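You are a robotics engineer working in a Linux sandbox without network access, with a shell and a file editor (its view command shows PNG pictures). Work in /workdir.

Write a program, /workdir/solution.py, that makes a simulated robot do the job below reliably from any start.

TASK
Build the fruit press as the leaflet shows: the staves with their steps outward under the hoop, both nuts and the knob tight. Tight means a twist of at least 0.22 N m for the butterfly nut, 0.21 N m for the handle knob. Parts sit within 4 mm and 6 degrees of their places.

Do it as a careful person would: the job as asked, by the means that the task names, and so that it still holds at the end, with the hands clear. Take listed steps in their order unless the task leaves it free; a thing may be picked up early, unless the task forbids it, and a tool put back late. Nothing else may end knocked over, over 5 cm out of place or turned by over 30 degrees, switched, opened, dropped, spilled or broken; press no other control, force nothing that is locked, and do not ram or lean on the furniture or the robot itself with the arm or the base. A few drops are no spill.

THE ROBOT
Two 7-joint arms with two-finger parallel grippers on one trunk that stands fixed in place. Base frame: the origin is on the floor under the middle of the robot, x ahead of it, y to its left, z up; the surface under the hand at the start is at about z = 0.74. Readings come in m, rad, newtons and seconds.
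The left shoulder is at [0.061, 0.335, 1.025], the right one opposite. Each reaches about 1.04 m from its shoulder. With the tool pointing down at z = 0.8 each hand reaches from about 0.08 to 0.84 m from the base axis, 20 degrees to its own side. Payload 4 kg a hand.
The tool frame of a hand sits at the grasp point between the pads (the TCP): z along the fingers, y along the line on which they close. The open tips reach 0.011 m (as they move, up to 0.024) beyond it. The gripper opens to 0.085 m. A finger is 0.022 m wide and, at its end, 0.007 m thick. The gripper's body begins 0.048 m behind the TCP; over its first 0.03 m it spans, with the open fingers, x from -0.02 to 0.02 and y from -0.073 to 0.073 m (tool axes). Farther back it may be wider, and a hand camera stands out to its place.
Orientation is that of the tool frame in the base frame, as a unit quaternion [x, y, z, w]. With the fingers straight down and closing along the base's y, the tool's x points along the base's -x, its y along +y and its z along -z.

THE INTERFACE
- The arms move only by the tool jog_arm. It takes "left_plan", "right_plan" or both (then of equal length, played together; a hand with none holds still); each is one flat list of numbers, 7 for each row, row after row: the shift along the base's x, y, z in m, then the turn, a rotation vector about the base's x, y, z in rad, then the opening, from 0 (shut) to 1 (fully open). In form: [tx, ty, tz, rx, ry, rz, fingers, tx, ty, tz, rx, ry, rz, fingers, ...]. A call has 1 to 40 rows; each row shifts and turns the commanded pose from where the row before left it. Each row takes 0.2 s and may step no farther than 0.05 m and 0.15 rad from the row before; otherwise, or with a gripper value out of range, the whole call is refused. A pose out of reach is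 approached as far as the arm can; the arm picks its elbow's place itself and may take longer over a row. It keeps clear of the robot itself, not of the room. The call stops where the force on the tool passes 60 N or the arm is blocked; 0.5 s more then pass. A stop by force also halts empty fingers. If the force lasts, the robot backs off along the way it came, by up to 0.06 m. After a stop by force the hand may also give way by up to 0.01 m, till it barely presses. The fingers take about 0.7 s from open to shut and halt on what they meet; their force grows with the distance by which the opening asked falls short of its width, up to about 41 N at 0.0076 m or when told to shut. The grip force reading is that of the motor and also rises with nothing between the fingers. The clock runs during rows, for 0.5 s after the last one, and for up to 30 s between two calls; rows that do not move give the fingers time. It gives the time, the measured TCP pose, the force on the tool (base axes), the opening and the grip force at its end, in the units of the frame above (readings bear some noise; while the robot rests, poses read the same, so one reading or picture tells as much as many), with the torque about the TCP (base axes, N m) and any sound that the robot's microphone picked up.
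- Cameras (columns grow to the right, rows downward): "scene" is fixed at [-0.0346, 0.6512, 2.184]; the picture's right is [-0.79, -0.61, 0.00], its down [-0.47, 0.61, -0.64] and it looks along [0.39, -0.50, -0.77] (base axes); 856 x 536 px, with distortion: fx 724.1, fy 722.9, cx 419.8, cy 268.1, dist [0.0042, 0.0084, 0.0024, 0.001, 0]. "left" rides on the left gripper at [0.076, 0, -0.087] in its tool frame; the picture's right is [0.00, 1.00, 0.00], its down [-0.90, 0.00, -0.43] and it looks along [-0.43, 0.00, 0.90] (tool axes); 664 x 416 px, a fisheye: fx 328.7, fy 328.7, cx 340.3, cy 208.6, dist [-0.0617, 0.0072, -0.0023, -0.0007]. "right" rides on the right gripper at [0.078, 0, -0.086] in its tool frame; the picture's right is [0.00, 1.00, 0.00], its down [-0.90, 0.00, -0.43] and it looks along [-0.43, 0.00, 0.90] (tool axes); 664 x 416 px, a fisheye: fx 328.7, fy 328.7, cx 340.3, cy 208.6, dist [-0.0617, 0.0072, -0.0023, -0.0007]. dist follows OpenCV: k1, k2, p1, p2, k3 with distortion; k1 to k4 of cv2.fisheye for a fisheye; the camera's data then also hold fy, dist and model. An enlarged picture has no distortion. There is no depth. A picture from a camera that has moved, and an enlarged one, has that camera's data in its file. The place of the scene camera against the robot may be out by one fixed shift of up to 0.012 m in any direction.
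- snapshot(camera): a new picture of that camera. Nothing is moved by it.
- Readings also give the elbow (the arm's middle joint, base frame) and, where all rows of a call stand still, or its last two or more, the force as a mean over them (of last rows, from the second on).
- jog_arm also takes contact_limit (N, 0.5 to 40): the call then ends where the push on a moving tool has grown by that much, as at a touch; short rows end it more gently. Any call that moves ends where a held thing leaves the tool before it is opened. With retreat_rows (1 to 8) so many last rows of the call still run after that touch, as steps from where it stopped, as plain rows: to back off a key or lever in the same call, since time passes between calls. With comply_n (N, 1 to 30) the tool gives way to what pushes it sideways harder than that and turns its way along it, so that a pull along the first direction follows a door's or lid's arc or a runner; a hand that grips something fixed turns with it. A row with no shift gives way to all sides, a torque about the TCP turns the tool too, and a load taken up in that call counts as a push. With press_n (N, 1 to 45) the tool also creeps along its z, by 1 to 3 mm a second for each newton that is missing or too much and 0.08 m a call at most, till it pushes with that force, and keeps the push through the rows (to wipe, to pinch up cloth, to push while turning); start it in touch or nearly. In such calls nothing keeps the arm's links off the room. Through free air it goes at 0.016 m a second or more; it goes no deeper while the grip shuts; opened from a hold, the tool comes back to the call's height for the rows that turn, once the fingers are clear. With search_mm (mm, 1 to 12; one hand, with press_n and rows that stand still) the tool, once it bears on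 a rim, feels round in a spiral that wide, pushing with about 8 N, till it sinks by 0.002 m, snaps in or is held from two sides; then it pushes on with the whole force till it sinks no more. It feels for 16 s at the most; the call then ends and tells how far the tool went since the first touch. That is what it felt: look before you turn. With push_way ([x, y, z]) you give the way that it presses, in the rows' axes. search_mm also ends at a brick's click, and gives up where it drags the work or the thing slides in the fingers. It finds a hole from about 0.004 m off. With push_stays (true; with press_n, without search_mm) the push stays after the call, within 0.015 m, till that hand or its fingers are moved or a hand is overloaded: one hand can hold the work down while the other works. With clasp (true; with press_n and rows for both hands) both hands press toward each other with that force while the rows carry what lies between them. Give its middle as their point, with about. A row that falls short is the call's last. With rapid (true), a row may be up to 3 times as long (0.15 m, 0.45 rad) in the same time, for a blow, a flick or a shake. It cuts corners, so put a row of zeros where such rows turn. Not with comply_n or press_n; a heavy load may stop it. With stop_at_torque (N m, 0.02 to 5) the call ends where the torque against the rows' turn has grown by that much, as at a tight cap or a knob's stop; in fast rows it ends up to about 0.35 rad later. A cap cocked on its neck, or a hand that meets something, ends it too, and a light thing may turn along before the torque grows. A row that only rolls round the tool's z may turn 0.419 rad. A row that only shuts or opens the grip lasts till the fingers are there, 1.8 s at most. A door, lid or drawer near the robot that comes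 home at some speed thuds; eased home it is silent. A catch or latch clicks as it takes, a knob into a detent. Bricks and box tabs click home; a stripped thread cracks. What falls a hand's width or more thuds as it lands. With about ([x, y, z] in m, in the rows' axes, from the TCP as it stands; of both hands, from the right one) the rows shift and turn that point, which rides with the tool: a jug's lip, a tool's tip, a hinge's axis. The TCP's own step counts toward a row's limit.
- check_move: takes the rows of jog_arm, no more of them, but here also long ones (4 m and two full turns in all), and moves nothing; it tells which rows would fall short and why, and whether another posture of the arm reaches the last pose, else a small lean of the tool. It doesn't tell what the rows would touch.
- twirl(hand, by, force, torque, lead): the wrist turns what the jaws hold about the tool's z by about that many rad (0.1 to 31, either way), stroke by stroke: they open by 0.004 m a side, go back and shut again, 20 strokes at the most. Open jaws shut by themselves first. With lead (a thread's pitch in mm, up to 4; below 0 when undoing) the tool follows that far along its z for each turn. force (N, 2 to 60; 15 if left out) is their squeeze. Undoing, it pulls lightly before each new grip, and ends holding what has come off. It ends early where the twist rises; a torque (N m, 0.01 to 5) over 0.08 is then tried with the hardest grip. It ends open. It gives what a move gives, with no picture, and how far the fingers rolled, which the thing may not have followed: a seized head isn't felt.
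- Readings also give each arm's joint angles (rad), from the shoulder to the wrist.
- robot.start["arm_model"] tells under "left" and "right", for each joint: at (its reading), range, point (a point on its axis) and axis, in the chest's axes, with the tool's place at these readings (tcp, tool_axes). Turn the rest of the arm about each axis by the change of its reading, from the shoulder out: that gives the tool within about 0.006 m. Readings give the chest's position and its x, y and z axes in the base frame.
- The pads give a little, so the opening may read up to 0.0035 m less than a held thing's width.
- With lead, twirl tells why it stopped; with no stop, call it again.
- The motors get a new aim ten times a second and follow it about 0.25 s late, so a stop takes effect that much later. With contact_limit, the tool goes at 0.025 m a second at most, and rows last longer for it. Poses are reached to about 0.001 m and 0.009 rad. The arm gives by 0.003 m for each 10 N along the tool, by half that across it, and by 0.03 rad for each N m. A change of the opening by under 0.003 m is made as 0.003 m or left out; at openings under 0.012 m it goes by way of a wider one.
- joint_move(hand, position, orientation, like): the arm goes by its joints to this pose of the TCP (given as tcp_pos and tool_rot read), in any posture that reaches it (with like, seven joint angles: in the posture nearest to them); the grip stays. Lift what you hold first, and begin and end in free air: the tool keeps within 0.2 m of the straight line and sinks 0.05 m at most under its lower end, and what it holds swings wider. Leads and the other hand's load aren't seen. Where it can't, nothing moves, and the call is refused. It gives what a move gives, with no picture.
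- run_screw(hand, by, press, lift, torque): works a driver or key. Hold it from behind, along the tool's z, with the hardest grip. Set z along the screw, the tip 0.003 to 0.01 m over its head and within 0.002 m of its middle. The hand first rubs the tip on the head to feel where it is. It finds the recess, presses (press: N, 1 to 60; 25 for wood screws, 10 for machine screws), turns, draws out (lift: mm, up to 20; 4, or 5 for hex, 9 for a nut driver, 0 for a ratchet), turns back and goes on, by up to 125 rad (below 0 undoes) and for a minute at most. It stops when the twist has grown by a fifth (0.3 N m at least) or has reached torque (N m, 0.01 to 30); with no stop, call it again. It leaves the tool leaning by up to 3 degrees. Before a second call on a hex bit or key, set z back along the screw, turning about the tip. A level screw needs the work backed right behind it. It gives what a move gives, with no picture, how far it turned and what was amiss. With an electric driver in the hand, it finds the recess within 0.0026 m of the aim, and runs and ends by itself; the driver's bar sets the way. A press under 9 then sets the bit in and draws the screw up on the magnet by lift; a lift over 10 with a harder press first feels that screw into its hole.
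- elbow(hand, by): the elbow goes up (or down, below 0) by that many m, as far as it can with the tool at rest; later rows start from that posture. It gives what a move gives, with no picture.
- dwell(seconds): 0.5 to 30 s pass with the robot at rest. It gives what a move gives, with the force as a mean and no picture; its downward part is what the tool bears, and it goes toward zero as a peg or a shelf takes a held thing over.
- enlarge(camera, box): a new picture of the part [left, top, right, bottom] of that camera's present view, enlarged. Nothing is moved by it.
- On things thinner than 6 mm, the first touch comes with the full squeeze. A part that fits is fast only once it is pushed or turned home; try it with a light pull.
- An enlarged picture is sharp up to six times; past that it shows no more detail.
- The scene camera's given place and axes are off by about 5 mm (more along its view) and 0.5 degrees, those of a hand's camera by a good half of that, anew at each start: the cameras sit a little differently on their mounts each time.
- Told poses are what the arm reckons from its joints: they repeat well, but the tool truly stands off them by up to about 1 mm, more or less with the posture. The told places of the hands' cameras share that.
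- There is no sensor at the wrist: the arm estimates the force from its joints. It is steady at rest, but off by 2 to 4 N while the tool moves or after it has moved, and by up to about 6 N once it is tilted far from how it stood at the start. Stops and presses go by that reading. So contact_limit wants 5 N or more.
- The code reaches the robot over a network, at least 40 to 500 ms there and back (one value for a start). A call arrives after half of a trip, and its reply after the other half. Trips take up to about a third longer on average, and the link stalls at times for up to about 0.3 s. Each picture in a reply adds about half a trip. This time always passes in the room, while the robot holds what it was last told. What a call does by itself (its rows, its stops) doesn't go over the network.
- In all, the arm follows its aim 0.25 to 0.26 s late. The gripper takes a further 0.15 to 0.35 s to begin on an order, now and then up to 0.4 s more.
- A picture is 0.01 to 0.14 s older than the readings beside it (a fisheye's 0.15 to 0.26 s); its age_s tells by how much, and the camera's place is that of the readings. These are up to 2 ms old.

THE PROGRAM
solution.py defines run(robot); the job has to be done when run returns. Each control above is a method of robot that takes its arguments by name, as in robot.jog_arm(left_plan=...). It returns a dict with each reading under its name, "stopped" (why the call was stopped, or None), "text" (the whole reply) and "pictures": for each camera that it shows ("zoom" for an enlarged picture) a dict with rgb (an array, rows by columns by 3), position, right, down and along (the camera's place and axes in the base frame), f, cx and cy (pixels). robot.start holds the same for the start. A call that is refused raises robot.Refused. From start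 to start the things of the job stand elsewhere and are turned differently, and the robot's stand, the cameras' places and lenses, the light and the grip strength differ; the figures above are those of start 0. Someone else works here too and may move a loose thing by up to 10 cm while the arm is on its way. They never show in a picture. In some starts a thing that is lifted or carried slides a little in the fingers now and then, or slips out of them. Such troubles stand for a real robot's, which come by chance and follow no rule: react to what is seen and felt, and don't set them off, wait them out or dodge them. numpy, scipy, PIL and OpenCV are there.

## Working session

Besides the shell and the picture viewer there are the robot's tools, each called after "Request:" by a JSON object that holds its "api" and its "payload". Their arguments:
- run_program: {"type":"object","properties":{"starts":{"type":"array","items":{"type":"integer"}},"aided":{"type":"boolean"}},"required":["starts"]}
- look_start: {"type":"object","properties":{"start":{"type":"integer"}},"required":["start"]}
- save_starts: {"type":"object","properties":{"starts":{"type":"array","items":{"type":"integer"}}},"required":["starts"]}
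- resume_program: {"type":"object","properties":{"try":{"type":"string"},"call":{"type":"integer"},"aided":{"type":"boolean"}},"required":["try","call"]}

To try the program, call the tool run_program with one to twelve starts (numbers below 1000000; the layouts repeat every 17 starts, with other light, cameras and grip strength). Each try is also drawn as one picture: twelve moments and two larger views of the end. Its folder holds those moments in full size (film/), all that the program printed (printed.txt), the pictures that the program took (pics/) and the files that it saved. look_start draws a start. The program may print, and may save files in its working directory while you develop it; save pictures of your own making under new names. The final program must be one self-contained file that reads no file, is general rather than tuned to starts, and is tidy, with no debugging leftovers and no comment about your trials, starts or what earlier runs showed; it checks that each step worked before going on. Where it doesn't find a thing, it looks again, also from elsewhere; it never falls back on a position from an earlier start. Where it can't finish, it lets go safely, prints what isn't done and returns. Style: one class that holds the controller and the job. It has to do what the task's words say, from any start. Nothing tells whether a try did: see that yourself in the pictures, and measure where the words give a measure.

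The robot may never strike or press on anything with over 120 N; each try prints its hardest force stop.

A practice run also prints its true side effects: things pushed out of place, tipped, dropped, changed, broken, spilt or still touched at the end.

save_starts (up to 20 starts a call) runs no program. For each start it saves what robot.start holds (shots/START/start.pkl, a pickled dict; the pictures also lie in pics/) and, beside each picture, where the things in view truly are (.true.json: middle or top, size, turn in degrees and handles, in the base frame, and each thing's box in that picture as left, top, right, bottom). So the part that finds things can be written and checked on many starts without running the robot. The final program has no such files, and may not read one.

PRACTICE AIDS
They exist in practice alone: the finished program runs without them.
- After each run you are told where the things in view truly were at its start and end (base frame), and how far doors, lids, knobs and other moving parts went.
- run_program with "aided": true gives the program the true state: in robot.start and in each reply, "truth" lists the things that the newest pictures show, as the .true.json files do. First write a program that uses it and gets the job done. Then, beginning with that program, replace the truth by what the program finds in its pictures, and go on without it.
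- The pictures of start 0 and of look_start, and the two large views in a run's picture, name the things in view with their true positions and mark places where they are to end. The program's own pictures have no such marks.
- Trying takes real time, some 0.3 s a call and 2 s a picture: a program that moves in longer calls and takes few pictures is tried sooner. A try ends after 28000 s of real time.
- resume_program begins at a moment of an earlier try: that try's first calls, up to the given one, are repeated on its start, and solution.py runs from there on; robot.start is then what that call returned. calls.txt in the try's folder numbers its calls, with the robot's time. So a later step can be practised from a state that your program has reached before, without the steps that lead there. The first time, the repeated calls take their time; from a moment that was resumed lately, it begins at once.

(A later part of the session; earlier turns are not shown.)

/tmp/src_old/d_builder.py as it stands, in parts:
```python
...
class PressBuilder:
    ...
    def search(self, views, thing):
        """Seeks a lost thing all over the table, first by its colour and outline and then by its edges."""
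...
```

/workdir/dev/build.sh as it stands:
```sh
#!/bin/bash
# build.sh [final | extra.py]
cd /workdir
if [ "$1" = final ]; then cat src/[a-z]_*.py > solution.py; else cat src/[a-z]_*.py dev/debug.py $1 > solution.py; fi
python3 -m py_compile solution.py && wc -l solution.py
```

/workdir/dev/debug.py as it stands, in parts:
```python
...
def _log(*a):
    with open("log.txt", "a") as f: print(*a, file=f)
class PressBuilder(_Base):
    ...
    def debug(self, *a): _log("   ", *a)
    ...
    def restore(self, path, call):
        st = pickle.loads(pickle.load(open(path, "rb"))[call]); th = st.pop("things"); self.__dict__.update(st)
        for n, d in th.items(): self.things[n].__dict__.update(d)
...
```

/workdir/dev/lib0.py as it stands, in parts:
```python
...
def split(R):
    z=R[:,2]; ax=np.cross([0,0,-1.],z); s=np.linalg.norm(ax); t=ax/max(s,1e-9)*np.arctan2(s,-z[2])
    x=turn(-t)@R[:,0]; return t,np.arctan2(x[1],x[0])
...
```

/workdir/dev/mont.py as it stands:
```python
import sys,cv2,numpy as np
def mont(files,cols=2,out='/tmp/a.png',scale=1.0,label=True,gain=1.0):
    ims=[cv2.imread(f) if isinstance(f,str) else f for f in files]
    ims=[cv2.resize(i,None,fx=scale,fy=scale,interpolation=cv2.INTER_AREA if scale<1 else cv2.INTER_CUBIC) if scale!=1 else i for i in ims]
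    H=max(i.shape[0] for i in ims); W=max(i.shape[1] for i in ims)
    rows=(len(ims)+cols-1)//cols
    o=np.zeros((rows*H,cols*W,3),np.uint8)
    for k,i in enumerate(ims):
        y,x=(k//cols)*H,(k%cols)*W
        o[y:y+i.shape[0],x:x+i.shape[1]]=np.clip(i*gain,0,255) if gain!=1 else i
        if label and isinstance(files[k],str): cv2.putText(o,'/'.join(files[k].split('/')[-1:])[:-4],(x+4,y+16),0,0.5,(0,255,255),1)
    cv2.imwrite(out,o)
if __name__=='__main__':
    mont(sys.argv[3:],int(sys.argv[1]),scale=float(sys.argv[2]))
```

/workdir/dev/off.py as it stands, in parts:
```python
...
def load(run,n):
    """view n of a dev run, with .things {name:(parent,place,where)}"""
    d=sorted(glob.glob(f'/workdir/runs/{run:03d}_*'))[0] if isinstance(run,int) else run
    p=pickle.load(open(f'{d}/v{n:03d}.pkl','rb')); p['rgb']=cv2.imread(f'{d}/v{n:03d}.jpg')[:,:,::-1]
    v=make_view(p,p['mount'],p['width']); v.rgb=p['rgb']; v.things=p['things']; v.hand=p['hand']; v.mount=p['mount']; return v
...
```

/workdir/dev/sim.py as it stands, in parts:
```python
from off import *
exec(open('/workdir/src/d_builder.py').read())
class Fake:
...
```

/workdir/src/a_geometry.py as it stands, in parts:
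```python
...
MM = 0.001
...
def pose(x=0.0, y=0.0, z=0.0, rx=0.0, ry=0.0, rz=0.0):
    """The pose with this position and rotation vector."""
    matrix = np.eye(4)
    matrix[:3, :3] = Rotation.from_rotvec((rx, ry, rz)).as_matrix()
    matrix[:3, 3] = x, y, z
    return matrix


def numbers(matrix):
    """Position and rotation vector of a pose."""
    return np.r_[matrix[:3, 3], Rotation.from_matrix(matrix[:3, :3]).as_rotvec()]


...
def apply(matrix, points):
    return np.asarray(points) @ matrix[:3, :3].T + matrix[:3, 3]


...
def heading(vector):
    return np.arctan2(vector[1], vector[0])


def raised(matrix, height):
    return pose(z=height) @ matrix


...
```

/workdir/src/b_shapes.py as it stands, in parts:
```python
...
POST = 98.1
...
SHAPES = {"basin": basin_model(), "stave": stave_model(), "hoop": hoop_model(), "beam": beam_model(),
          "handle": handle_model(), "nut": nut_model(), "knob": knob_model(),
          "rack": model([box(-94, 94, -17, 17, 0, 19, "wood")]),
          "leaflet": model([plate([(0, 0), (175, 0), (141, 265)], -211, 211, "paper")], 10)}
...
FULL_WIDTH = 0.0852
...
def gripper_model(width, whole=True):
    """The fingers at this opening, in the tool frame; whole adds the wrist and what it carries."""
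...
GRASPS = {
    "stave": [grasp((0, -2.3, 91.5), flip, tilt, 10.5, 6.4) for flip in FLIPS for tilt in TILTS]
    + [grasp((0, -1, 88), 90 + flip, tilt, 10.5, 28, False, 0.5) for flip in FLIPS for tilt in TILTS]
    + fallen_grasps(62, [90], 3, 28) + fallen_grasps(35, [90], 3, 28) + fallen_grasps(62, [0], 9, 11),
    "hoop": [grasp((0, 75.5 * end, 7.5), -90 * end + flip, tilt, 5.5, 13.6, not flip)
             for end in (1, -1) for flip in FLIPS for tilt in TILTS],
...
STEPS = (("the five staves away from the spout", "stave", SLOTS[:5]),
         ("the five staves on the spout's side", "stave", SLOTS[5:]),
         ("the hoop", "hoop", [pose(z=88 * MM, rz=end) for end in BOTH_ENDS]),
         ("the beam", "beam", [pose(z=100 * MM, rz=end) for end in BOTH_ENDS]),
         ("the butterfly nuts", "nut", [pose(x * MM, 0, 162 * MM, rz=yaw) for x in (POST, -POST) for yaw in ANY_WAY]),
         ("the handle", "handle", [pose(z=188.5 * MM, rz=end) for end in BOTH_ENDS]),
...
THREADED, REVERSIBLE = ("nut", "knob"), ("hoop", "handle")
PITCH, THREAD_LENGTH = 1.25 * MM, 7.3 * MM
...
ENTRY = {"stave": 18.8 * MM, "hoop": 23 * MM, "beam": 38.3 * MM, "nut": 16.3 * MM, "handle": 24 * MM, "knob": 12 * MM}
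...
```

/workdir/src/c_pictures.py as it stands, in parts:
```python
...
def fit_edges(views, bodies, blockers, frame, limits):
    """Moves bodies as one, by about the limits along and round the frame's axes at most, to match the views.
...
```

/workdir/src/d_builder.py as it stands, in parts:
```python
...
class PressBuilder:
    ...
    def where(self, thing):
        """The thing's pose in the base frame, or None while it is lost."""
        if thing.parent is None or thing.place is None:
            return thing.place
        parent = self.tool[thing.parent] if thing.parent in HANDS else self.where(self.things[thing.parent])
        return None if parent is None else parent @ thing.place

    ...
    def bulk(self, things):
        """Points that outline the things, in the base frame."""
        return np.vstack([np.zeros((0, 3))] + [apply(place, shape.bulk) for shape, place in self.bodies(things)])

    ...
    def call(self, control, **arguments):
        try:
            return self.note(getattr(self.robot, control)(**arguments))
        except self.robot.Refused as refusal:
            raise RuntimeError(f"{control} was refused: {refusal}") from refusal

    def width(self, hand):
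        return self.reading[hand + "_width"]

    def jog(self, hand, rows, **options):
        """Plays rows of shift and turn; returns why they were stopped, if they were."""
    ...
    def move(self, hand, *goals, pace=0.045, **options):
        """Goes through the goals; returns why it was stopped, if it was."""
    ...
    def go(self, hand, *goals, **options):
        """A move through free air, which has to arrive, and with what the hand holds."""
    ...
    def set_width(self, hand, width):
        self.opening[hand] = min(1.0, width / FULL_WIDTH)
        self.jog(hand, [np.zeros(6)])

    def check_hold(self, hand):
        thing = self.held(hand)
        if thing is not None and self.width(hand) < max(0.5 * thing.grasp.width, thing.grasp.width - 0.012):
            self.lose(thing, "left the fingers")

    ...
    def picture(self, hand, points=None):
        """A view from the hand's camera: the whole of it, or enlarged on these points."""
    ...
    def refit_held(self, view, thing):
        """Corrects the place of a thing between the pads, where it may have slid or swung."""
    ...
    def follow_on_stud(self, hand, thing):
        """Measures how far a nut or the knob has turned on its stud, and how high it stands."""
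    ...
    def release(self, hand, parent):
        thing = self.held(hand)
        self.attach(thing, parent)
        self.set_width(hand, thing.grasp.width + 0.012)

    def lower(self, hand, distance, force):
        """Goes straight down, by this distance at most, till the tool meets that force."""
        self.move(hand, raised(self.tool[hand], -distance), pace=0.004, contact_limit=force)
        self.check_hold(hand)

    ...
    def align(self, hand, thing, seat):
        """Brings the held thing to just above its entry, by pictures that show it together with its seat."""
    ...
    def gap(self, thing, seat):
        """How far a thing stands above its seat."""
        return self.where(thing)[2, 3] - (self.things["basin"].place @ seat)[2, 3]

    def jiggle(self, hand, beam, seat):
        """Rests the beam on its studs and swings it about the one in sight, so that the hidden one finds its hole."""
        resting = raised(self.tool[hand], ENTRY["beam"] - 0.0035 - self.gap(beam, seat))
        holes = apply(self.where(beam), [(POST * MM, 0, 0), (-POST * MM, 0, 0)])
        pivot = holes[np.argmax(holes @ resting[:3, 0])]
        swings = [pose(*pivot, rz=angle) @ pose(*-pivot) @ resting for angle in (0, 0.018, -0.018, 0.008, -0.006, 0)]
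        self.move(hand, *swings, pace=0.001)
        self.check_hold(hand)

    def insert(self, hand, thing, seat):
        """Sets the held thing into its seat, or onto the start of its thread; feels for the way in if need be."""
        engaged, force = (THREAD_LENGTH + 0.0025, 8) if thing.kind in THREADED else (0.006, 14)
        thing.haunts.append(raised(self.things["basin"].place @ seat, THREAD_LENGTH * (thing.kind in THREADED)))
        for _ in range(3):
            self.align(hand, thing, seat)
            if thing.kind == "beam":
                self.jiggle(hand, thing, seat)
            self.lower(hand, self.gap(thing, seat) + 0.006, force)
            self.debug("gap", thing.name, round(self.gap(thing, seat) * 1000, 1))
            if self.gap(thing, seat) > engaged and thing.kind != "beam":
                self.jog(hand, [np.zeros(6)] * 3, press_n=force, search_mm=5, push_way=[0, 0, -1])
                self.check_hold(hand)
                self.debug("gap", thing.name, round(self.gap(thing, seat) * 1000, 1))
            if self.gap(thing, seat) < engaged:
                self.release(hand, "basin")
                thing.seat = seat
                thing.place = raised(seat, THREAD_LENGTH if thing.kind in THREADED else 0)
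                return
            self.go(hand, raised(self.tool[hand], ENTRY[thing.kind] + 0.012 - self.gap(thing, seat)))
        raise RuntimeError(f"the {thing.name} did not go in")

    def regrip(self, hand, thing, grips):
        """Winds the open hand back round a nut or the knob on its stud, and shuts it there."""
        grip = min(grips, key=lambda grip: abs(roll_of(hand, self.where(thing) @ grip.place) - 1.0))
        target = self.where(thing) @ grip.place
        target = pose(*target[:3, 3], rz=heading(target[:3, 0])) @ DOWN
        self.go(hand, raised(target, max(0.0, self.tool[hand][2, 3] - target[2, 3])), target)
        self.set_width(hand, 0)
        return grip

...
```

```bash
cd /workdir/runs/025_start0 && grep -v "fit beam" log.txt | sed -e 's/ w 0.03.*el [0-9.]*//' -e 's/STOP.*/STOP/' -e 's/jog_a r //' -e "s/{'contact_limit': 14}/CL/" | cut -c1-120 | head -100
```

```text
TRIAL 0 0 0
    v1 fit basin+11 ag 0.67 n 776 d [ 0.1  0.2 -0.1  0.2  0.1  0.4]
    align [-0.3  0.5 10.  -2.7  3.2 -9. ]
#2 t683 n2  [0.5338, -0.0842, 0.9487] F [-0.7, -1.1, -1.6] M [0.06, -0.15, -0.04] 
#3 t684 n2  [0.5344, -0.0842, 0.948] F [-0.7, -1.2, -1.7] M [0.07, -0.16, 0.01] 
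#4 t686 n2  [0.5354, -0.0832, 0.9484] F [0.5, -1.2, -2.7] M [0.05, 0.03, -0.02] 
#5 t692 n27  [0.5347, -0.0833, 0.941] F [-2.2, -1.4, -1.0] M [-0.16, -0.09, -0.06] 
#6 t696 n14 CL [0.535, -0.0835, 0.9064] F [-3.1, -5.4, 7.6] M [0.34, 0.06, -0.08] 
RESULT 0 0 0 -0.4
#7 t698 n9  [0.5355, -0.0829, 0.9513] F [1.5, -1.8, -4.5] M [0.25, 0.04, -0.01] 
TRIAL 12 0 0
    v2 fit basin+11 ag 0.69 n 797 d [0.3 0.1 0.  0.1 0.2 0.2]
    align [1.4 0.1 2.9 0.  0.  0.2]
#9 t700 n2  [0.534, -0.0837, 0.949] F [1.6, -2.1, -1.3] M [0.26, 0.06, 0.02] 
#10 t701 n2  [0.5349, -0.0831, 0.9488] F [0.6, -1.4, -0.1] M [0.17, -0.04, 0.01] 
#11 t702 n2  [0.535, -0.0844, 0.9484] F [0.1, -1.0, -2.2] M [0.05, -0.18, -0.13] 
#12 t709 n28  [0.5347, -0.0836, 0.9418] F [-0.2, 1.2, -0.9] M [0.0, 0.23, -0.27] 
#13 t712 n14 CL [0.5347, -0.0835, 0.9062] F [-4.3, -2.5, 5.9] M [0.21, 0.07, -0.26] 
RESULT 12 0 0 -0.7
#14 t715 n9  [0.535, -0.0836, 0.9523] F [0.2, -2.7, -4.5] M [0.33, -0.04, -0.03] 
TRIAL -12 0 0
    v3 fit basin+11 ag 0.69 n 787 d [-0.5  0.1 -0.1  0.1  0.2  1.3]
    align [  2.   -0.3   3.    5.1 -20.4   5.4]
#16 t716 n2  [0.5343, -0.0836, 0.9485] F [-0.3, -1.7, -3.5] M [0.2, -0.1, 0.01] 
    v4 fit basin+11 ag 0.67 n 822 d [ 0.2 -0.  -0.1  0.2  0.2 -0.5]
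    align [-0.4 -0.7  0.  -3.   5.   4.8]
#18 t718 n2  [0.5339, -0.0831, 0.9488] F [0.8, -2.6, -3.3] M [0.37, 0.11, -0.02] 
#19 t720 n2  [0.5356, -0.0831, 0.9484] F [-1.4, -1.2, -2.5] M [0.16, -0.26, 0.07] 
#20 t721 n2  [0.5356, -0.0831, 0.9487] F [-1.4, -1.4, -2.6] M [0.19, -0.25, 0.07] 
#21 t722 n2  [0.5347, -0.0821, 0.9484] F [2.2, -2.4, -3.2] M [0.2, 0.18, 0.11] 
#22 t728 n26  [0.5349, -0.0826, 0.9411] F [-1.4, -2.6, -3.9] M [0.18, -0.18, -0.04] 
#23 t731 n14 CL [0.5351, -0.0826, 0.9061] F [-0.3, -2.1, 1.4] M [0.14, -0.06, -0.05] STOP
RESULT -12 0 0 -0.5
#24 t734 n9  [0.5354, -0.0826, 0.957] F [1.4, -1.3, -4.8] M [0.16, 0.07, -0.02] 
TRIAL 20 0 0
    v5 fit basin+11 ag 0.70 n 763 d [-0.2  0.  -0.1  0.2  0.2  0.2]
    align [ 1.3  0.5  8.4 -0.1 -1.6 -7.2]
#26 t736 n2  [0.5336, -0.0836, 0.9485] F [-1.4, -1.8, -3.5] M [0.29, -0.3, 0.09] 
#27 t737 n2  [0.5351, -0.0826, 0.949] F [-0.6, -1.4, -3.9] M [0.14, -0.18, 0.07] 
#28 t738 n2  [0.5364, -0.0838, 0.9487] F [1.2, -1.5, -3.0] M [0.05, 0.09, 0.03] 
#29 t744 n26  [0.536, -0.0846, 0.942] F [-0.3, -0.1, -0.6] M [-0.05, 0.07, -0.12] 
#30 t746 n14 CL [0.535, -0.0847, 0.9322] F [-1.1, -3.6, 1.8] M [0.28, -0.01, 0.03] STOP
RESULT 20 0 0 25.9
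#31 t748 n6  [0.5364, -0.0841, 0.9565] F [1.6, -1.1, -3.8] M [0.19, 0.03, 0.02] 
TRIAL -20 0 0
    v6 fit basin+11 ag 0.68 n 772 d [-0.2  0.2 -0.1  0.2  0.2  0.1]
    align [ 1.9 -1.9  8.   1.  -1.4 12.6]
#33 t750 n2  [0.5347, -0.0836, 0.9484] F [3.8, -3.5, -3.3] M [0.3, 0.08, -0.14] 
    v7 fit basin+11 ag 0.63 n 819 d [ 0.6  0.1 -0.1  0.1  0.1 -1. ]
    align [-0.  -0.8 -0.  -3.5  3.3 -2.3]
#35 t752 n2  [0.5346, -0.0836, 0.9484] F [4.3, -3.5, -3.6] M [0.28, 0.13, -0.14] 
#36 t753 n2  [0.5347, -0.0833, 0.9483] F [2.3, -5.9, -0.6] M [0.23, 0.08, -0.24] 
#37 t754 n2  [0.5347, -0.0833, 0.9483] F [2.4, -5.9, -0.7] M [0.24, 0.07, -0.24] 
#38 t755 n2  [0.534, -0.0817, 0.9482] F [1.2, -5.6, -2.3] M [0.14, -0.05, -0.24] 
#39 t761 n27  [0.5342, -0.0814, 0.9411] F [1.5, -4.0, -1.3] M [0.05, -0.01, -0.23] 
#40 t764 n14 CL [0.5343, -0.0818, 0.9321] F [0.1, -4.0, 0.0] M [0.15, 0.02, -0.19] STOP
RESULT -20 0 0 25.7
#41 t766 n6  [0.5336, -0.0802, 0.9563] F [1.1, -1.9, -3.1] M [0.3, 0.11, -0.06] 
TRIAL 0 1.2 0
    v8 fit basin+11 ag 0.70 n 801 d [-0.2 -0.1 -0.1  0.2  0.1  3.2]
    align [  0.6   3.8   7.7   2.7  -1.5 -28. ]
#43 t768 n2  [0.5348, -0.0834, 0.9489] F [1.6, -0.8, -3.0] M [-0.1, -0.05, -0.12] 
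    v9 fit basin+11 ag 0.68 n 815 d [ 0.2  0.2 -0.2  0.1  0.1  1.2]
    align [ 0.3 -0.7  0.3 -2.2  1.5 -1.6]
#45 t769 n2  [0.5347, -0.0833, 0.9488] F [2.5, -1.3, -3.7] M [-0.15, -0.01, -0.18] 
#46 t770 n2  [0.5346, -0.0832, 0.9487] F [3.7, -3.0, -4.5] M [-0.18, 0.08, -0.33] 
#47 t772 n2  [0.5347, -0.083, 0.9488] F [2.3, -4.1, -3.8] M [-0.16, 0.08, -0.35] 
#48 t773 n2  [0.5355, -0.0827, 0.9484] F [0.2, -4.1, -3.7] M [-0.05, -0.14, -0.3] 
#49 t779 n26  [0.5352, -0.0829, 0.9418] F [-2.0, -5.9, -1.6] M [-0.09, -0.07, -0.33] 
#50 t782 n14 CL [0.5347, -0.0827, 0.9061] F [0.8, -1.3, -3.1] M [-0.1, -0.09, 0.07] STOP
RESULT 0 1.2 0 -0.5
#51 t785 n9  [0.5352, -0.0829, 0.9566] F [2.3, 0.1, -2.9] M [0.01, 0.15, -0.09] 
TRIAL 0 -1.2 0
    v10 fit basin+11 ag 0.70 n 776 d [ 0.1  0.1 -0.   0.1  0.2  1.7]
    align [ 0.9 -0.6  8.  -1.8 -5.5  0.8]
#53 t787 n2  [0.5347, -0.0817, 0.9486] F [0.8, -0.6, -3.6] M [0.05, -0.02, 0.0] 
#54 t788 n2  [0.5357, -0.0827, 0.9489] F [0.5, -1.4, -4.1] M [0.14, -0.05, 0.02] 
#55 t789 n2  [0.5352, -0.0814, 0.9485] F [1.0, -0.4, -2.7] M [-0.02, 0.0, -0.07] 
#56 t790 n2  [0.5344, -0.0822, 0.9485] F [1.0, -1.8, -1.5] M [0.16, 0.01, -0.04] 
#57 t796 n26  [0.5339, -0.0828, 0.9412] F [2.0, -4.8, -3.3] M [0.21, -0.03, -0.23] 
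#58 t800 n14 CL [0.535, -0.0824, 0.9058] F [2.6, -5.1, 7.6] M [0.13, 0.4, -0.16] 
RESULT 0 -1.2 0 -0.6
#59 t802 n9  [0.5343, -0.0824, 0.9521] F [0.2, -1.0, -4.2] M [0.04, -0.17, -0.02] 
TRIAL 0 0 1.2
    v11 fit basin+11 ag 0.69 n 790 d [ 0.1 -0.3 -0.1  0.2  0.2  1.9]
    align [-0.2  0.4  3.6  0.1 -0.1  0.7]
#61 t804 n2  [0.5348, -0.0823, 0.9482] F [-1.2, -1.3, -4.2] M [0.16, -0.39, 0.08] 
#62 t806 n2  [0.5347, -0.0823, 0.9479] F [-1.4, -1.2, -4.1] M [0.14, -0.4, 0.08] 
#63 t807 n2  [0.5361, -0.0825, 0.9476] F [-1.2, -2.6, -4.2] M [0.27, -0.31, 0.09] 
#64 t808 n2  [0.5369, -0.0834, 0.9479] F [1.6, -1.4, -3.9] M [0.08, 0.11, 0.03] 
#65 t814 n25  [0.5355, -0.0833, 0.9409] F [-0.6, 1.5, -3.0] M [-0.13, 0.32, -0.3] 
#66 t817 n14 CL [0.5359, -0.0833, 0.906] F [-3.0, -1.3, 5.1] M [0.09, 0.01, -0.19] 
RESULT 0 0 1.2 -0.5
#67 t820 n9  [0.5355, -0.0839, 0.9505] F [-4.4, 0.6, -5.0] M [0.01, -0.21, -0.21] 
TRIAL 0 0 -1.2
    v12 fit basin+11 ag 0.64 n 794 d [ 0.1 -0.  -0.1  0.2  0.2  0.3]
    align [  2.7  -0.6   0.6   5.4 -55.6  -7.5]
#69 t822 n2  [0.5374, -0.0817, 0.9494] F [0.9, -1.7, -2.0] M [0.18, -0.01, -0.03] 
    v13 fit basin+11 ag 0.65 n 825 d [-0.2  0.1 -0.2  0.1  0.2  1.4]
    align [ 1.4 -0.2  1.2 -2.1  1.2 -0.2]
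```

```bash
cd /workdir/runs/025_start0 && grep -v "fit beam" log.txt | sed -e 's/ w 0.03.*el [0-9.]*//' -e 's/STOP.*/STOP/' -e 's/jog_a r //' -e "s/{'contact_limit': 14}/CL/" | cut -c1-120 | sed -n '101,125p' | grep -v "^  File\|^    [a-z]*\.[a-z]*("; cd /workdir; python3 dev/mont.py 3 0.6 runs/025_start0/o012.jpg runs/025_start0/o013.jpg $(ls runs/025_start0/o0*.jpg | tail -1)
```

```text
#71 t823 n2  [0.536, -0.0826, 0.9484] F [0.8, -1.7, -1.9] M [0.21, 0.02, -0.03] 
#72 t824 n2  [0.5368, -0.082, 0.948] F [-1.4, -1.1, -2.4] M [0.22, -0.31, -0.04] 
#73 t826 n2  [0.5365, -0.0811, 0.9482] F [0.0, -1.6, -1.5] M [0.27, -0.08, 0.0] 
#74 t827 n2  [0.5365, -0.0798, 0.9479] F [0.0, -2.1, -2.6] M [0.27, -0.15, -0.05] 
#75 t832 n25  [0.536, -0.0806, 0.9424] F [-4.0, -2.6, 0.7] M [0.28, -0.27, -0.07] 
#76 t835 n14 CL [0.5353, -0.0806, 0.937] F [-2.1, -2.6, -3.2] M [0.23, -0.13, -0.06] STOP
RESULT 0 0 -1.2 30.6
#77 t836 n5  [0.5364, -0.0808, 0.9452] F [1.1, -0.2, -25.3] M [0.13, -0.05, -0.09] 
#78 t839 n5  [0.5351, -0.0805, 0.9686] F [3.3, -1.0, -28.1] M [0.56, 0.5, -0.02] 
Traceback (most recent call last):
RuntimeError: the right hand fell short

real 418 {'enlarge': 18.1, 'jog_arm': 396.6}
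```

View /tmp/a.png

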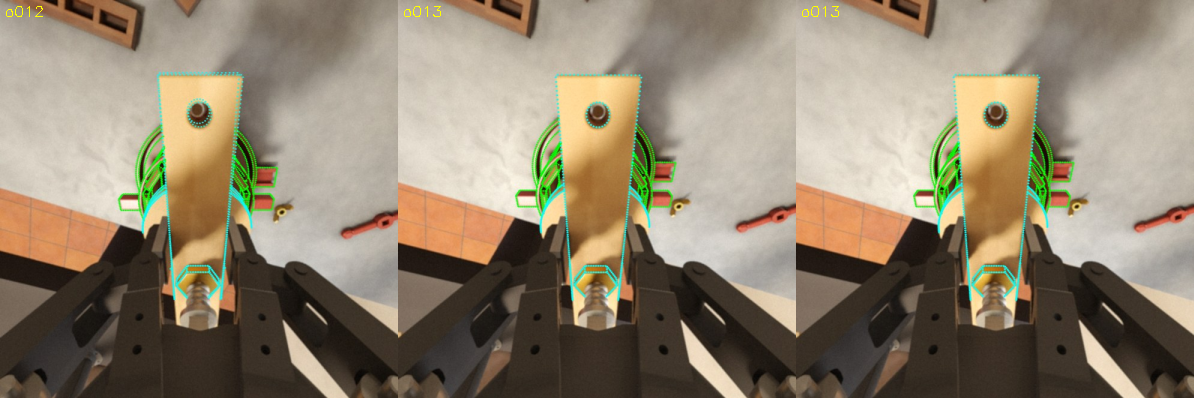

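```bash
cd /workdir
python3 - <<'EOF'
p='/workdir/src/d_builder.py'; s=open(p).read()
a=s.index('    def jiggle('); b=s.index('    def insert(')
s=s[:a]+'''    def jiggle(self, hand, beam, seat):
        """Rests the beam on its studs and swings it about the one in sight; tells whether both holes have caught."""
        ends = [(POST * MM, 0, 0), (-POST * MM, 0, 0)]
        resting = raised(self.tool[hand], ENTRY["beam"] - 0.0045 - self.gap(beam, seat))
        pivot = max(apply(self.where(beam), ends), key=lambda hole: hole @ resting[:3, 0])
        self.move(hand, *(pose(*pivot, rz=angle) @ pose(*-pivot) @ resting
                          for angle in (0, 0.018, -0.018, 0.008, -0.006, 0)), pace=0.001)
        self.check_hold(hand)
        self.refit_held(self.picture(hand, self.bulk([beam])), beam)
        heights = apply(inv(self.things["basin"].place @ seat) @ self.where(beam), ends)[:, 2]
        self.debug("holes", np.round(heights * 1000, 1))
        return heights.max() < ENTRY["beam"] - 0.002

'''+s[b:]
open(p,'w').write(s)
EOF
cat > dev/x.py <<'EOF'
def MAIN(b):
    b.restore("/workdir/runs/024_start0/states.pkl", 346); b.moments = 1
    hand = "right"; beam = b.things["beam"]
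    seat = min(STEPS[3][2], key=lambda s: norm(numbers(inv(b.things["basin"].place @ s) @ b.where(beam))[3:]))
    cam = b.robot.snapshot(camera="scene")["pictures"]["scene"]
    p = np.array([0.546, -0.076, 0.9]) - cam["position"]; u = cam["cx"] + cam["f"] * (p @ cam["right"]) / (p @ cam["along"]); v = cam["cy"] + cam["f"] * (p @ cam["down"]) / (p @ cam["along"])
    def shot(name): cv2.imwrite(name + ".jpg", b.robot.enlarge(camera="scene", box=[int(u - 70), int(v - 60), int(u + 70), int(v + 60)])["pictures"]["zoom"]["rgb"][:, :, ::-1])
    for k, (yaw, dx, dy) in enumerate(((20, 0, 0), (-20, 0, 0), (35, 0, 0), (-35, 0, 0), (0, 3, 0), (0, -3, 0), (0, 0, 3), (0, 0, -3), (0, 0, 0), (0, 0, 0))):
        _log("TRIAL", yaw, dx, dy)
        b.align(hand, beam, seat)
        holes = apply(b.where(beam), [(POST * MM, 0, 0), (-POST * MM, 0, 0)]); pivot = holes[np.argmax(holes @ b.tool[hand][:3, 0])]
        if yaw or dx or dy: b.go(hand, pose(*pivot, rz=yaw * MM) @ pose(*-pivot) @ b.tool[hand] @ pose(dx * MM, dy * MM))
        ok = b.jiggle(hand, beam, seat); shot(f"s{k}a")
        if ok: b.lower(hand, b.gap(beam, seat) + 0.006, 14); shot(f"s{k}b")
        _log("RESULT", yaw, dx, dy, ok, round(b.gap(beam, seat) * 1000, 1))
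        b.go(hand, raised(b.tool[hand], ENTRY["beam"] + 0.012 - b.gap(beam, seat)), contact_limit=18)
EOF
dev/build.sh dev/x.py
```

```text
1600 solution.py
```

Request:
{"api": "resume_program", "payload": {"try": "024_start0", "call": 346}}

```text
start 0: the program ran to its end; ended at 866 s after 119 calls; force stops 0; side effects: press head is still touched; picture: runs/026_start0/film.png
truly, at the start (base frame, m): press basin middle [0.688, -0.178, 0.829], turned 15.0 degrees; stave middle [0.64, 0.198, 0.796], turned 92.0 degrees; stave middle [0.641, 0.162, 0.796], turned 92.0 degrees; stave middle [0.643, 0.126, 0.796], turned 92.0 degrees; stave middle [0.644, 0.09, 0.796], turned 92.0 degrees; stave middle [0.645, 0.054, 0.796], turned 92.0 degrees; stave middle [0.759, 0.131, 0.796], turned 68.0 degrees; stave middle [0.746, 0.097, 0.796], turned 68.0 degrees; stave middle [0.732, 0.064, 0.796], turned 68.0 degrees; stave middle [0.719, 0.031, 0.796], turned 68.0 degrees; stave middle [0.705, -0.003, 0.796], turned 68.0 degrees; hoop middle [0.491, 0.076, 0.748], turned 110.0 degrees; press beam middle [0.738, -0.487, 0.796], turned 110.0 degrees; press handle middle [0.547, -0.416, 0.746], turned 138.0 degrees; butterfly nut middle [0.503, -0.245, 0.75], turned -18.0 degrees; butterfly nut middle [0.604, -0.573, 0.75], turned -132.0 degrees
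truly, at the end (base frame, m): press basin middle [0.516, -0.107, 0.829], turned 21.0 degrees; stave middle [0.455, -0.095, 0.8], turned 93.0 degrees; stave middle [0.467, -0.127, 0.8], turned 129.0 degrees; stave middle [0.565, -0.089, 0.8], turned -87.0 degrees; stave middle [0.496, -0.146, 0.8], turned 165.0 degrees; stave middle [0.53, -0.144, 0.8], turned -159.0 degrees; stave middle [0.556, -0.123, 0.8], turned -123.0 degrees; stave middle [0.525, -0.039, 0.8], turned -15.0 degrees; stave middle [0.553, -0.058, 0.8], turned -51.0 degrees; stave middle [0.491, -0.041, 0.8], turned 21.0 degrees; stave middle [0.464, -0.063, 0.8], turned 57.0 degrees; hoop middle [0.511, -0.093, 0.837], turned 21.0 degrees; press beam middle [0.511, -0.092, 0.941], turned 21.0 degrees; press handle middle [0.547, -0.416, 0.746], turned 138.0 degrees; butterfly nut middle [0.503, -0.245, 0.75], turned -18.0 degrees; butterfly nut middle [0.604, -0.573, 0.75], turned -132.0 degrees
```

```bash
cd /workdir/runs/026_start0 && grep -E "TRIAL|RESULT|holes|align|STOP|Error" log.txt | sed -e 's/ w 0.03.*el [0-9.]*//' -e 's/STOP.*/STOP/' -e 's/jog_a r //' | cut -c1-120; ls s*.jpg
```

```text
TRIAL 20 0 0
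    align [-0.2  0.4 10.  -2.9  3.5 -8.5]
    holes [37.1 36.3]
RESULT 20 0 0 False 36.7
TRIAL -20 0 0
    align [ 1.8 -2.7  5.7 -0.6  2.9 26.2]
    align [-0.1 -0.1 -0.1 -0.6  0.2 -0.8]
    holes [37.2 36.7]
RESULT -20 0 0 False 37.0
TRIAL 35 0 0
    align [  1.4   2.4   4.1   0.5  -3.6 -26.2]
    align [-0.5 -0.4  0.1  3.   5.1  7.2]
    holes [33.5 35. ]
#28 t730 n14 {'contact_limit': 14} [0.535, -0.0859, 0.9316] F [-0.1, -3.7, -0.2] M [0.07, 0.4, -0.01] STOP
RESULT 35 0 0 True 25.5
TRIAL -35 0 0
    align [ 2.  -3.   7.8 -0.7 -2.4 29.4]
    align [-0.2 -0.3  0.3  0.9  3.9 -3.8]
    holes [33.5 33.4]
#39 t748 n13 {'contact_limit': 14} [0.533, -0.081, 0.9315] F [2.4, -2.0, -1.1] M [-0.09, 0.4, -0.16] STOP
RESULT -35 0 0 True 25.2
TRIAL 0 3 0
    align [  0.6   4.5   7.5  -0.6  -1.2 -41.2]
    align [ 0.1 -0.2  0.6  1.7  2.2 -6. ]
    holes [33.2 33.6]
RESULT 0 3 0 True -1.0
TRIAL 0 -3 0
    align [2.9 1.2 4.8 1.3 2.9 4.8]
    align [-0.4  0.3 -0.4  2.1  1.4 -5.8]
    holes [30.8 33.7]
RESULT 0 -3 0 True -0.5
TRIAL 0 0 3
    align [-2.4 -1.   4.9 -3.2 14.   4.1]
    align [-0.1 -0.4 -0.1 -0.6  1.9  3.2]
    holes [32.6 32.1]
RESULT 0 0 3 True -0.4
TRIAL 0 0 -3
    align [  3.2  -2.9   3.6   5.2 -50.2  -5.7]
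    align [-0.1  0.3  0.  -1.4 -1.1  3.8]
    holes [37.3 37.2]
RESULT 0 0 -3 False 37.3
TRIAL 0 0 0
    align [ 2.1  2.   4.9 -6.  -2.4  0.2]
    align [-0.6 -0.1  0.2 -0.4  6.2 -1. ]
    holes [33.3 33.3]
RESULT 0 0 0 True 0.1
TRIAL 0 0 0
    align [ 1.1  0.4  3.6  0.8 -4.2  5.1]
    holes [34.1 33.8]
RESULT 0 0 0 True -0.1
s0a.jpg
s1a.jpg
s2a.jpg
s2b.jpg
s3a.jpg
s3b.jpg
s4a.jpg
s4b.jpg
s5a.jpg
s5b.jpg
s6a.jpg
s6b.jpg
s7a.jpg
s8a.jpg
s8b.jpg
s9a.jpg
s9b.jpg
```

```bash
cd /workdir/runs/026_start0 && python3 ../../dev/mont.py 3 0.5 s0a.jpg s2a.jpg s2b.jpg s3a.jpg s3b.jpg s9a.jpg
```

```text
(no output)
```

View /tmp/a.png

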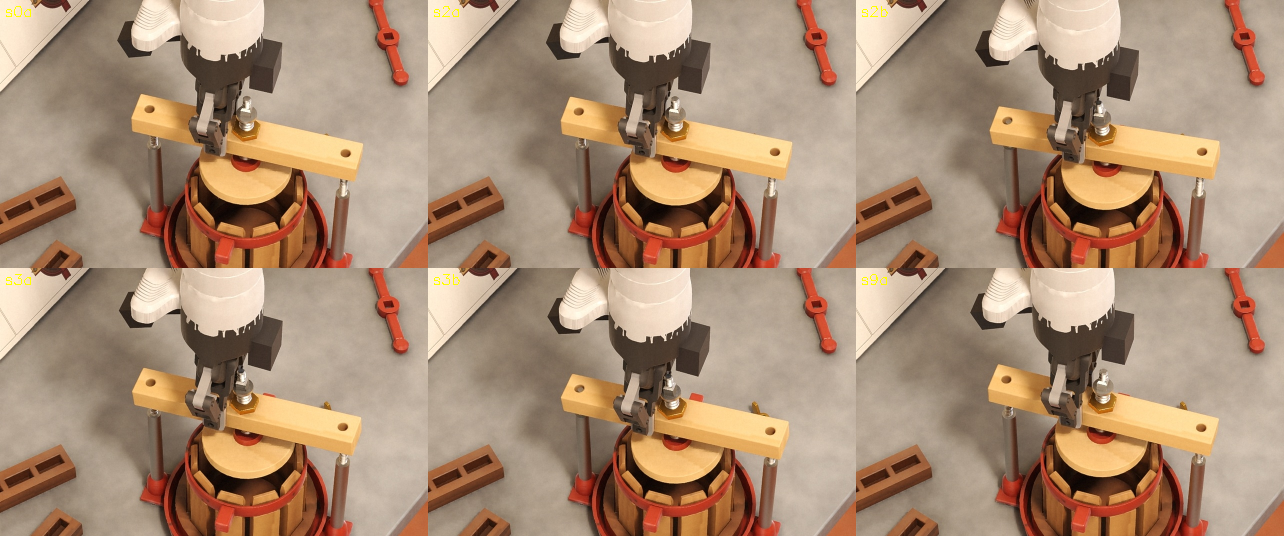

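```bash
cd /workdir/runs/026_start0 && grep -B2 "holes" log.txt | grep -v "^--" | cut -c1-100 | paste - - - | sed -e 's/  */ /g' -e 's/fit beam+0//g' | cut -c1-200; cd ../../dev; cat > x1.py <<'EOF'
from off import *
import re
d='/workdir/runs/026_start0'
L=open(d+'/log.txt').read().split('\n')
for k,l in enumerate(L):
    if 'holes' in l:
        n=int(re.search(r'v(\d+)',L[k-1])[1]); v=load(d,n); th={n:t[2] for n,t in v.things.items()}
        R=[(SHAPES[n.split()[0]],p) for n,p in th.items() if n!='beam' and p is not None]+[(gripper_model(v.width,False),v.tool)]
        out=''
        for z in (0.0,0.007,0.014):
            fr=v.tool@pose(z=z)
            m,a=fit_edges([v],[(SHAPES['beam'],th['beam'])],lambda _:R,fr,(.0003,.0003,.0003,.003,.09,.005))
            out+=f" | {a:.2f} {np.round(numbers(inv(fr)@m@fr)[[0,2,4]]*1000,1)} abs {(m@th['beam'])[2,0]*1000:.0f}"
        print(n,out)
EOF
python3 x1.py
```

```text
 v2  ag 0.85 n 412 d [-0. -0. -0.1 -0.3 -0.6 -0.6]	 v2  ag 0.85 n 409 d [-0. -0. -0.3 -0.1 -4.4 -0.5]	 holes [37.1 36.3]
 v5  ag 0.83 n 409 d [-0. 0. -0.1 -0.7 -0.5 0.2]	 v5  ag 0.84 n 409 d [-0. 0. -0.3 -0.6 -3.4 0.2]	 holes [37.2 36.7]
 v8  ag 0.74 n 410 d [-0. -0.1 -0.1 1. -0.9 0.4]	 v8  ag 0.84 n 409 d [ 0. -0. -0.1 0.5 -12.9 1.3]	 holes [33.5 35. ]
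 v11  ag 0.56 n 403 d [ 0. -0. 0. 0.3 -0.3 2. ]	 v11  ag 0.54 n 410 d [ 0.1 -0.1 0.1 0.5 -22.9 0. ]	 holes [33.5 33.4]
 v14  ag 0.56 n 400 d [-0. -0. -0.1 0.5 -0.3 0.9]	 v14  ag 0.56 n 401 d [ 0. -0.1 -0.1 0.6 -8.5 0.3]	 holes [33.2 33.6]
 v17  ag 0.69 n 409 d [ 0.1 -0. -0. -0.6 -1.1 -3.4]	 v17  ag 0.83 n 407 d [ 0.1 -0. -0.1 -1.2 -19. -3.4]	 holes [30.8 33.7]
 v20  ag 0.84 n 406 d [ 0.1 -0. 0. -0.7 0.9 -3.4]	 v20  ag 0.84 n 406 d [ 0.1 -0. 0.1 -0.9 6.1 -3.4]	 holes [32.6 32.1]
 v23  ag 0.86 n 407 d [ 0. -0. -0. -1.7 -0.4 -4.2]	 v23  ag 0.85 n 407 d [ 0. -0. -0. -1.6 -2.7 -4.2]	 holes [37.3 37.2]
 v26  ag 0.81 n 407 d [-0.1 0. -0. -0.4 1.4 0.5]	 v26  ag 0.85 n 410 d [-0.1 0. -0. -0.6 10.5 0.2]	 holes [33.3 33.3]
 v28  ag 0.84 n 408 d [-0. -0. 0. -0.6 0.7 -1.1]	 v28  ag 0.85 n 409 d [-0. -0. 0. -0.8 4.5 -1.1]	 holes [34.1 33.8]
2  | 0.83 [ 0.  -0.  -3.4] abs 1 | 0.82 [ 0. -0. -4.] abs 0 | 0.83 [-0.  -0.  -4.3] abs 0
5  | 0.84 [ 0.  -0.  -2.4] abs 1 | 0.83 [ 0.  -0.  -2.8] abs 0 | 0.83 [ 0.  -0.  -3.1] abs -0
8  | 0.76 [ 0.  -0.  -8.3] abs -16 | 0.79 [  0.   -0.  -11.1] abs -18 | 0.80 [  0.   -0.  -13.3] abs -20
11  | 0.56 [ -0.   -0.  -49.9] abs -49 | 0.54 [ -0.   -0.  -53.1] abs -53 | 0.43 [  0.   -0.  -55.6] abs -55
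14  | 0.51 [ 0.  -0.  -2.6] abs -5 | 0.50 [ 0.  -0.  -4.7] abs -7 | 0.44 [  0.   -0.  -61.9] abs -64
17  | 0.64 [  0.    0.  -13.2] abs -9 | 0.69 [  0.   -0.  -15.1] abs -11 | 0.73 [  0.   -0.  -17.8] abs -14
20  | 0.80 [-0.   0.   6.4] abs 8 | 0.80 [-0.  -0.   7.4] abs 9 | 0.81 [ 0.  -0.   8.2] abs 9
23  | 0.79 [ 0.  -0.  -1.4] abs -1 | 0.76 [ 0.  -0.  -2.4] abs -2 | 0.80 [ 0.  -0.  -3.3] abs -3
26  | 0.80 [-0.1 -0.   6.9] abs 5 | 0.79 [-0.1 -0.   8.8] abs 7 | 0.82 [-0.   0.  10.8] abs 9
28  | 0.80 [-0.   0.   2.9] abs 4 | 0.81 [-0.   0.   3.6] abs 5 | 0.81 [-0.   0.   4.1] abs 5
```

```bash
cd /workdir
python3 - <<'EOF'
p='/workdir/src/d_builder.py'; s=open(p).read()
a=s.index('    def jiggle('); b=s.index('    def regrip(')
s=s[:a]+'''    def lower_beam(self, hand, beam, seat, swing):
        """Rests the beam on its studs, swings it about the one in sight till the hidden hole catches, and lowers it."""
        resting = raised(self.tool[hand], ENTRY["beam"] - 0.0055 - self.gap(beam, seat))
        holes = apply(self.where(beam), [(POST * MM, 0, 0), (-POST * MM, 0, 0)])
        pivot = max(holes, key=lambda hole: hole @ resting[:3, 0])
        self.move(hand, *(pose(*pivot, rz=share * swing) @ pose(*-pivot) @ resting
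                          for share in (0, 1, -1, 0.45, -0.3, 0)), pace=0.001)
        self.check_hold(hand)
        self.debug("rest", round(self.gap(beam, seat) * 1000, 1))
        if self.gap(beam, seat) < ENTRY["beam"] - 0.0025:
            self.lower(hand, self.gap(beam, seat) + 0.006, 11)

    def back_out(self, hand, thing, seat):
        """Lifts a thing that did not go in clear of its seat; if it has wedged, it is first turned level."""
        clear = raised(self.tool[hand], ENTRY[thing.kind] + 0.012 - self.gap(thing, seat))
        if self.move(hand, clear, contact_limit=16):
            self.refit_held(self.picture(hand, self.bulk([thing])), thing)
            self.go(hand, raised(self.things["basin"].place @ seat, self.gap(thing, seat)) @ inv(thing.place), pace=0.002)
            self.go(hand, raised(self.tool[hand], ENTRY[thing.kind] + 0.012 - self.gap(thing, seat)), pace=0.004)
        self.check_hold(hand)

    def insert(self, hand, thing, seat):
        """Sets the held thing into its seat, or onto the start of its thread; feels for the way in if need be."""
        engaged, force = (THREAD_LENGTH + 0.0025, 8) if thing.kind in THREADED else (0.006, 14)
        thing.haunts.append(raised(self.things["basin"].place @ seat, THREAD_LENGTH * (thing.kind in THREADED)))
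        for attempt in (1, 2, 3):
            self.align(hand, thing, seat)
            if thing.kind == "beam":
                self.lower_beam(hand, thing, seat, 0.017 * attempt)
            else:
                self.lower(hand, self.gap(thing, seat) + 0.006, force)
                if self.gap(thing, seat) > engaged:
                    self.debug("gap", thing.name, round(self.gap(thing, seat) * 1000, 1))
                    self.jog(hand, [np.zeros(6)] * 3, press_n=force, search_mm=5, push_way=[0, 0, -1])
                    self.check_hold(hand)
            self.debug("gap", thing.name, round(self.gap(thing, seat) * 1000, 1))
            if self.gap(thing, seat) < engaged:
                self.release(hand, "basin")
                thing.seat = seat
                thing.place = raised(seat, THREAD_LENGTH if thing.kind in THREADED else 0)
                return
            self.back_out(hand, thing, seat)
        raise RuntimeError(f"the {thing.name} did not go in")

'''+s[b:]
open(p,'w').write(s)
EOF
cat > dev/x.py <<'EOF'
def MAIN(b):
    b.restore("/workdir/runs/024_start0/states.pkl", 346); b.moments = 1
    hand = "right"; beam = b.things["beam"]
    seat = min(STEPS[3][2], key=lambda s: norm(numbers(inv(b.things["basin"].place @ s) @ b.where(beam))[3:]))
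    for k, (yaw, dx, dy, att) in enumerate(((0,0,0,1),(10,0,0,1),(-10,0,0,1),(25, 0, 0, 1), (25, 0, 0, 2), (-25, 0, 0, 1), (-25, 0, 0, 2), (0,0,2,1), (0,0,-2,1), (0,0,-4,1), (0,2,0,1), (0,-2,0,1), (35,0,0,3), (0,0,0,1), (0,0,0,2), (0,0,0,1))):
        b.align(hand, beam, seat)
        holes = apply(b.where(beam), [(POST * MM, 0, 0), (-POST * MM, 0, 0)]); pivot = holes[np.argmax(holes @ b.tool[hand][:3, 0])]
        if yaw or dx or dy: b.go(hand, pose(*pivot, rz=yaw * MM) @ pose(*-pivot) @ b.tool[hand] @ pose(dx * MM, dy * MM))
        b.lower_beam(hand, beam, seat, 0.017 * att)
        _log("RESULT", yaw, dx, dy, att, round(b.gap(beam, seat) * 1000, 1), np.round(numbers(b.things["basin"].place)[[0, 1, 5]], 3))
        b.back_out(hand, beam, seat)
EOF
dev/build.sh dev/x.py
```

```text
1604 solution.py
```

Request:
{"api": "resume_program", "payload": {"try": "024_start0", "call": 346}}

```text
start 0: the program ran to its end; ended at 976 s after 151 calls; force stops 0; side effects: press head is still touched; picture: runs/027_start0/film.png
truly, at the start (base frame, m): press basin middle [0.688, -0.178, 0.829], turned 15.0 degrees; stave middle [0.64, 0.198, 0.796], turned 92.0 degrees; stave middle [0.641, 0.162, 0.796], turned 92.0 degrees; stave middle [0.643, 0.126, 0.796], turned 92.0 degrees; stave middle [0.644, 0.09, 0.796], turned 92.0 degrees; stave middle [0.645, 0.054, 0.796], turned 92.0 degrees; stave middle [0.759, 0.131, 0.796], turned 68.0 degrees; stave middle [0.746, 0.097, 0.796], turned 68.0 degrees; stave middle [0.732, 0.064, 0.796], turned 68.0 degrees; stave middle [0.719, 0.031, 0.796], turned 68.0 degrees; stave middle [0.705, -0.003, 0.796], turned 68.0 degrees; hoop middle [0.491, 0.076, 0.748], turned 110.0 degrees; press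 beam middle [0.738, -0.487, 0.796], turned 110.0 degrees; press handle middle [0.547, -0.416, 0.746], turned 138.0 degrees; butterfly nut middle [0.503, -0.245, 0.75], turned -18.0 degrees; butterfly nut middle [0.604, -0.573, 0.75], turned -132.0 degrees
truly, at the end (base frame, m): press basin middle [0.518, -0.103, 0.829], turned 23.0 degrees; stave middle [0.457, -0.094, 0.8], turned 95.0 degrees; stave middle [0.47, -0.125, 0.8], turned 131.0 degrees; stave middle [0.567, -0.085, 0.8], turned -85.0 degrees; stave middle [0.499, -0.143, 0.8], turned 167.0 degrees; stave middle [0.533, -0.14, 0.8], turned -157.0 degrees; stave middle [0.559, -0.118, 0.8], turned -121.0 degrees; stave middle [0.524, -0.035, 0.8], turned -13.0 degrees; stave middle [0.554, -0.053, 0.8], turned -49.0 degrees; stave middle [0.49, -0.038, 0.8], turned 23.0 degrees; stave middle [0.464, -0.061, 0.8], turned 59.0 degrees; hoop middle [0.513, -0.089, 0.837], turned 23.0 degrees; press beam middle [0.513, -0.089, 0.947], turned 23.0 degrees; press handle middle [0.547, -0.416, 0.746], turned 138.0 degrees; butterfly nut middle [0.503, -0.245, 0.75], turned -18.0 degrees; butterfly nut middle [0.604, -0.573, 0.75], turned -132.0 degrees
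```

```bash
cd /workdir/runs/027_start0 && grep -E "RESULT|rest|'contact_limit': 16.*STOP|Error" log.txt | sed -e 's/ w 0.03.*el [0-9.]*//' -e 's/STOP.*/STOP/' -e 's/jog_a r //' | cut -c1-120 | paste - - 
```

```text
    rest 32.5	RESULT 0 0 0 1 -0.4 [ 0.51  -0.092  0.358]
    rest 33.1	RESULT 10 0 0 1 -0.4 [ 0.51  -0.092  0.359]
    rest 32.6	RESULT -10 0 0 1 0.0 [ 0.51  -0.092  0.359]
    rest 34.0	RESULT 25 0 0 1 25.9 [ 0.51  -0.092  0.359]
    rest 32.8	RESULT 25 0 0 2 25.6 [ 0.51  -0.092  0.359]
#42 t769 n2 {'contact_limit': 16} [0.5349, -0.0838, 0.9348] F [4.0, -2.5, -2.9] M [0.44, 0.15, -0.05] STOP	    rest 34.1
RESULT -25 0 0 1 25.9 [ 0.511 -0.091  0.367]	#55 t790 n2 {'contact_limit': 16} [0.5339, -0.0761, 0.935] F [2.9, -1.6, -4.1] M [0.11, -0.02, -0.08] STOP
    rest 32.9	RESULT -25 0 0 2 26.2 [ 0.512 -0.089  0.384]
    rest 33.1	RESULT 0 0 2 1 25.8 [ 0.512 -0.089  0.386]
#78 t831 n2 {'contact_limit': 16} [0.5359, -0.0801, 0.9356] F [-3.1, -2.9, -2.7] M [-0.11, 0.09, -0.09] STOP	    rest 33.7
RESULT 0 0 -2 1 -0.1 [ 0.512 -0.089  0.391]	    rest 37.7
RESULT 0 0 -4 1 37.7 [ 0.512 -0.089  0.396]	    rest 37.4
RESULT 0 2 0 1 37.4 [ 0.512 -0.088  0.399]	    rest 32.8
RESULT 0 -2 0 1 -0.2 [ 0.512 -0.089  0.398]	    rest 32.9
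RESULT 35 0 0 3 25.7 [ 0.512 -0.089  0.398]	    rest 32.8
RESULT 0 0 0 1 6.6 [ 0.512 -0.089  0.398]	    rest 33.1
RESULT 0 0 0 2 -0.8 [ 0.512 -0.089  0.402]	    rest 32.1
RESULT 0 0 0 1 -0.6 [ 0.512 -0.088  0.404]	
```

```bash
cd /workdir
python3 - <<'EOF'
p='/workdir/src/d_builder.py'; s=open(p).read()
def rep(a,b):
    global s
    assert s.count(a)==1,(s.count(a),a); s=s.replace(a,b)
rep("def lower_beam(self, hand, beam, seat, swing):","def lower_beam(self, hand, beam, seat, nudge):")
rep('''        self.move(hand, *(pose(*pivot, rz=share * swing) @ pose(*-pivot) @ resting
                          for share in (0, 1, -1, 0.45, -0.3, 0)), pace=0.001)''','''        self.move(hand, *(pose(*pivot, rz=nudge + swing) @ pose(*-pivot) @ resting
                          for swing in (0, 0.018, -0.018, 0.008, -0.006, 0)), pace=0.001)''')
rep('''            self.lower(hand, self.gap(beam, seat) + 0.006, 11)
''','''            self.lower(hand, self.gap(beam, seat) + 0.006, 11)
        if 0.002 < self.gap(beam, seat) < 0.02:
            self.lower(hand, self.gap(beam, seat) + 0.006, 16)
''')
rep("for attempt in (1, 2, 3):","for nudge in (0, 0.013, -0.013):")
rep("self.lower_beam(hand, thing, seat, 0.017 * attempt)","self.lower_beam(hand, thing, seat, nudge)")
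open(p,'w').write(s)
EOF
cat > dev/x.py <<'EOF'
def MAIN(b):
    b.restore("/workdir/runs/024_start9/states.pkl", 557); b.moments = 1
    hand = "right"; knob = b.things["knob"]; b.opening[hand] = 0.047 / FULL_WIDTH
    def probe(sign, n, step):
        b.set_width(hand, 0.048); b.follow_on_stud(hand, knob)
        b.regrip(hand, knob, [g for g in GRASPS["knob"] if g.final])
        out = []
        for _ in range(n):
            b.jog(hand, [np.r_[0, 0, 0, 0, 0, sign * step], np.zeros(6), np.zeros(6)])
            out.append((b.reading[hand + "_moment"][2], round(heading(b.tool[hand][:3, 0]), 3), b.width(hand)))
        _log("PROBE", sign, out)
    _log("truth", [t for t in b.robot.snapshot(camera="right").get("truth", []) if "knob" in str(t)])
    probe(-1, 10, 0.012)
    b.set_width(hand, 0.048); b.follow_on_stud(hand, knob); _log("gap", b.gap(knob, knob.seat), heading(knob.place[:3, 0]))
    for torque in (0.33, 0.33, 0.38, 0.38, 0.45, 0.45):
        b.set_width(hand, 0.048); b.follow_on_stud(hand, knob); _log("gap", torque, b.gap(knob, knob.seat), heading(knob.place[:3, 0]))
        grip = b.regrip(hand, knob, [g for g in GRASPS["knob"] if g.final])
        b.call("twirl", hand=hand, by=3.1, force=15, torque=torque, lead=1.25)
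    probe(1, 12, 0.012)
EOF
dev/build.sh dev/x.py
```

```text
1614 solution.py
```

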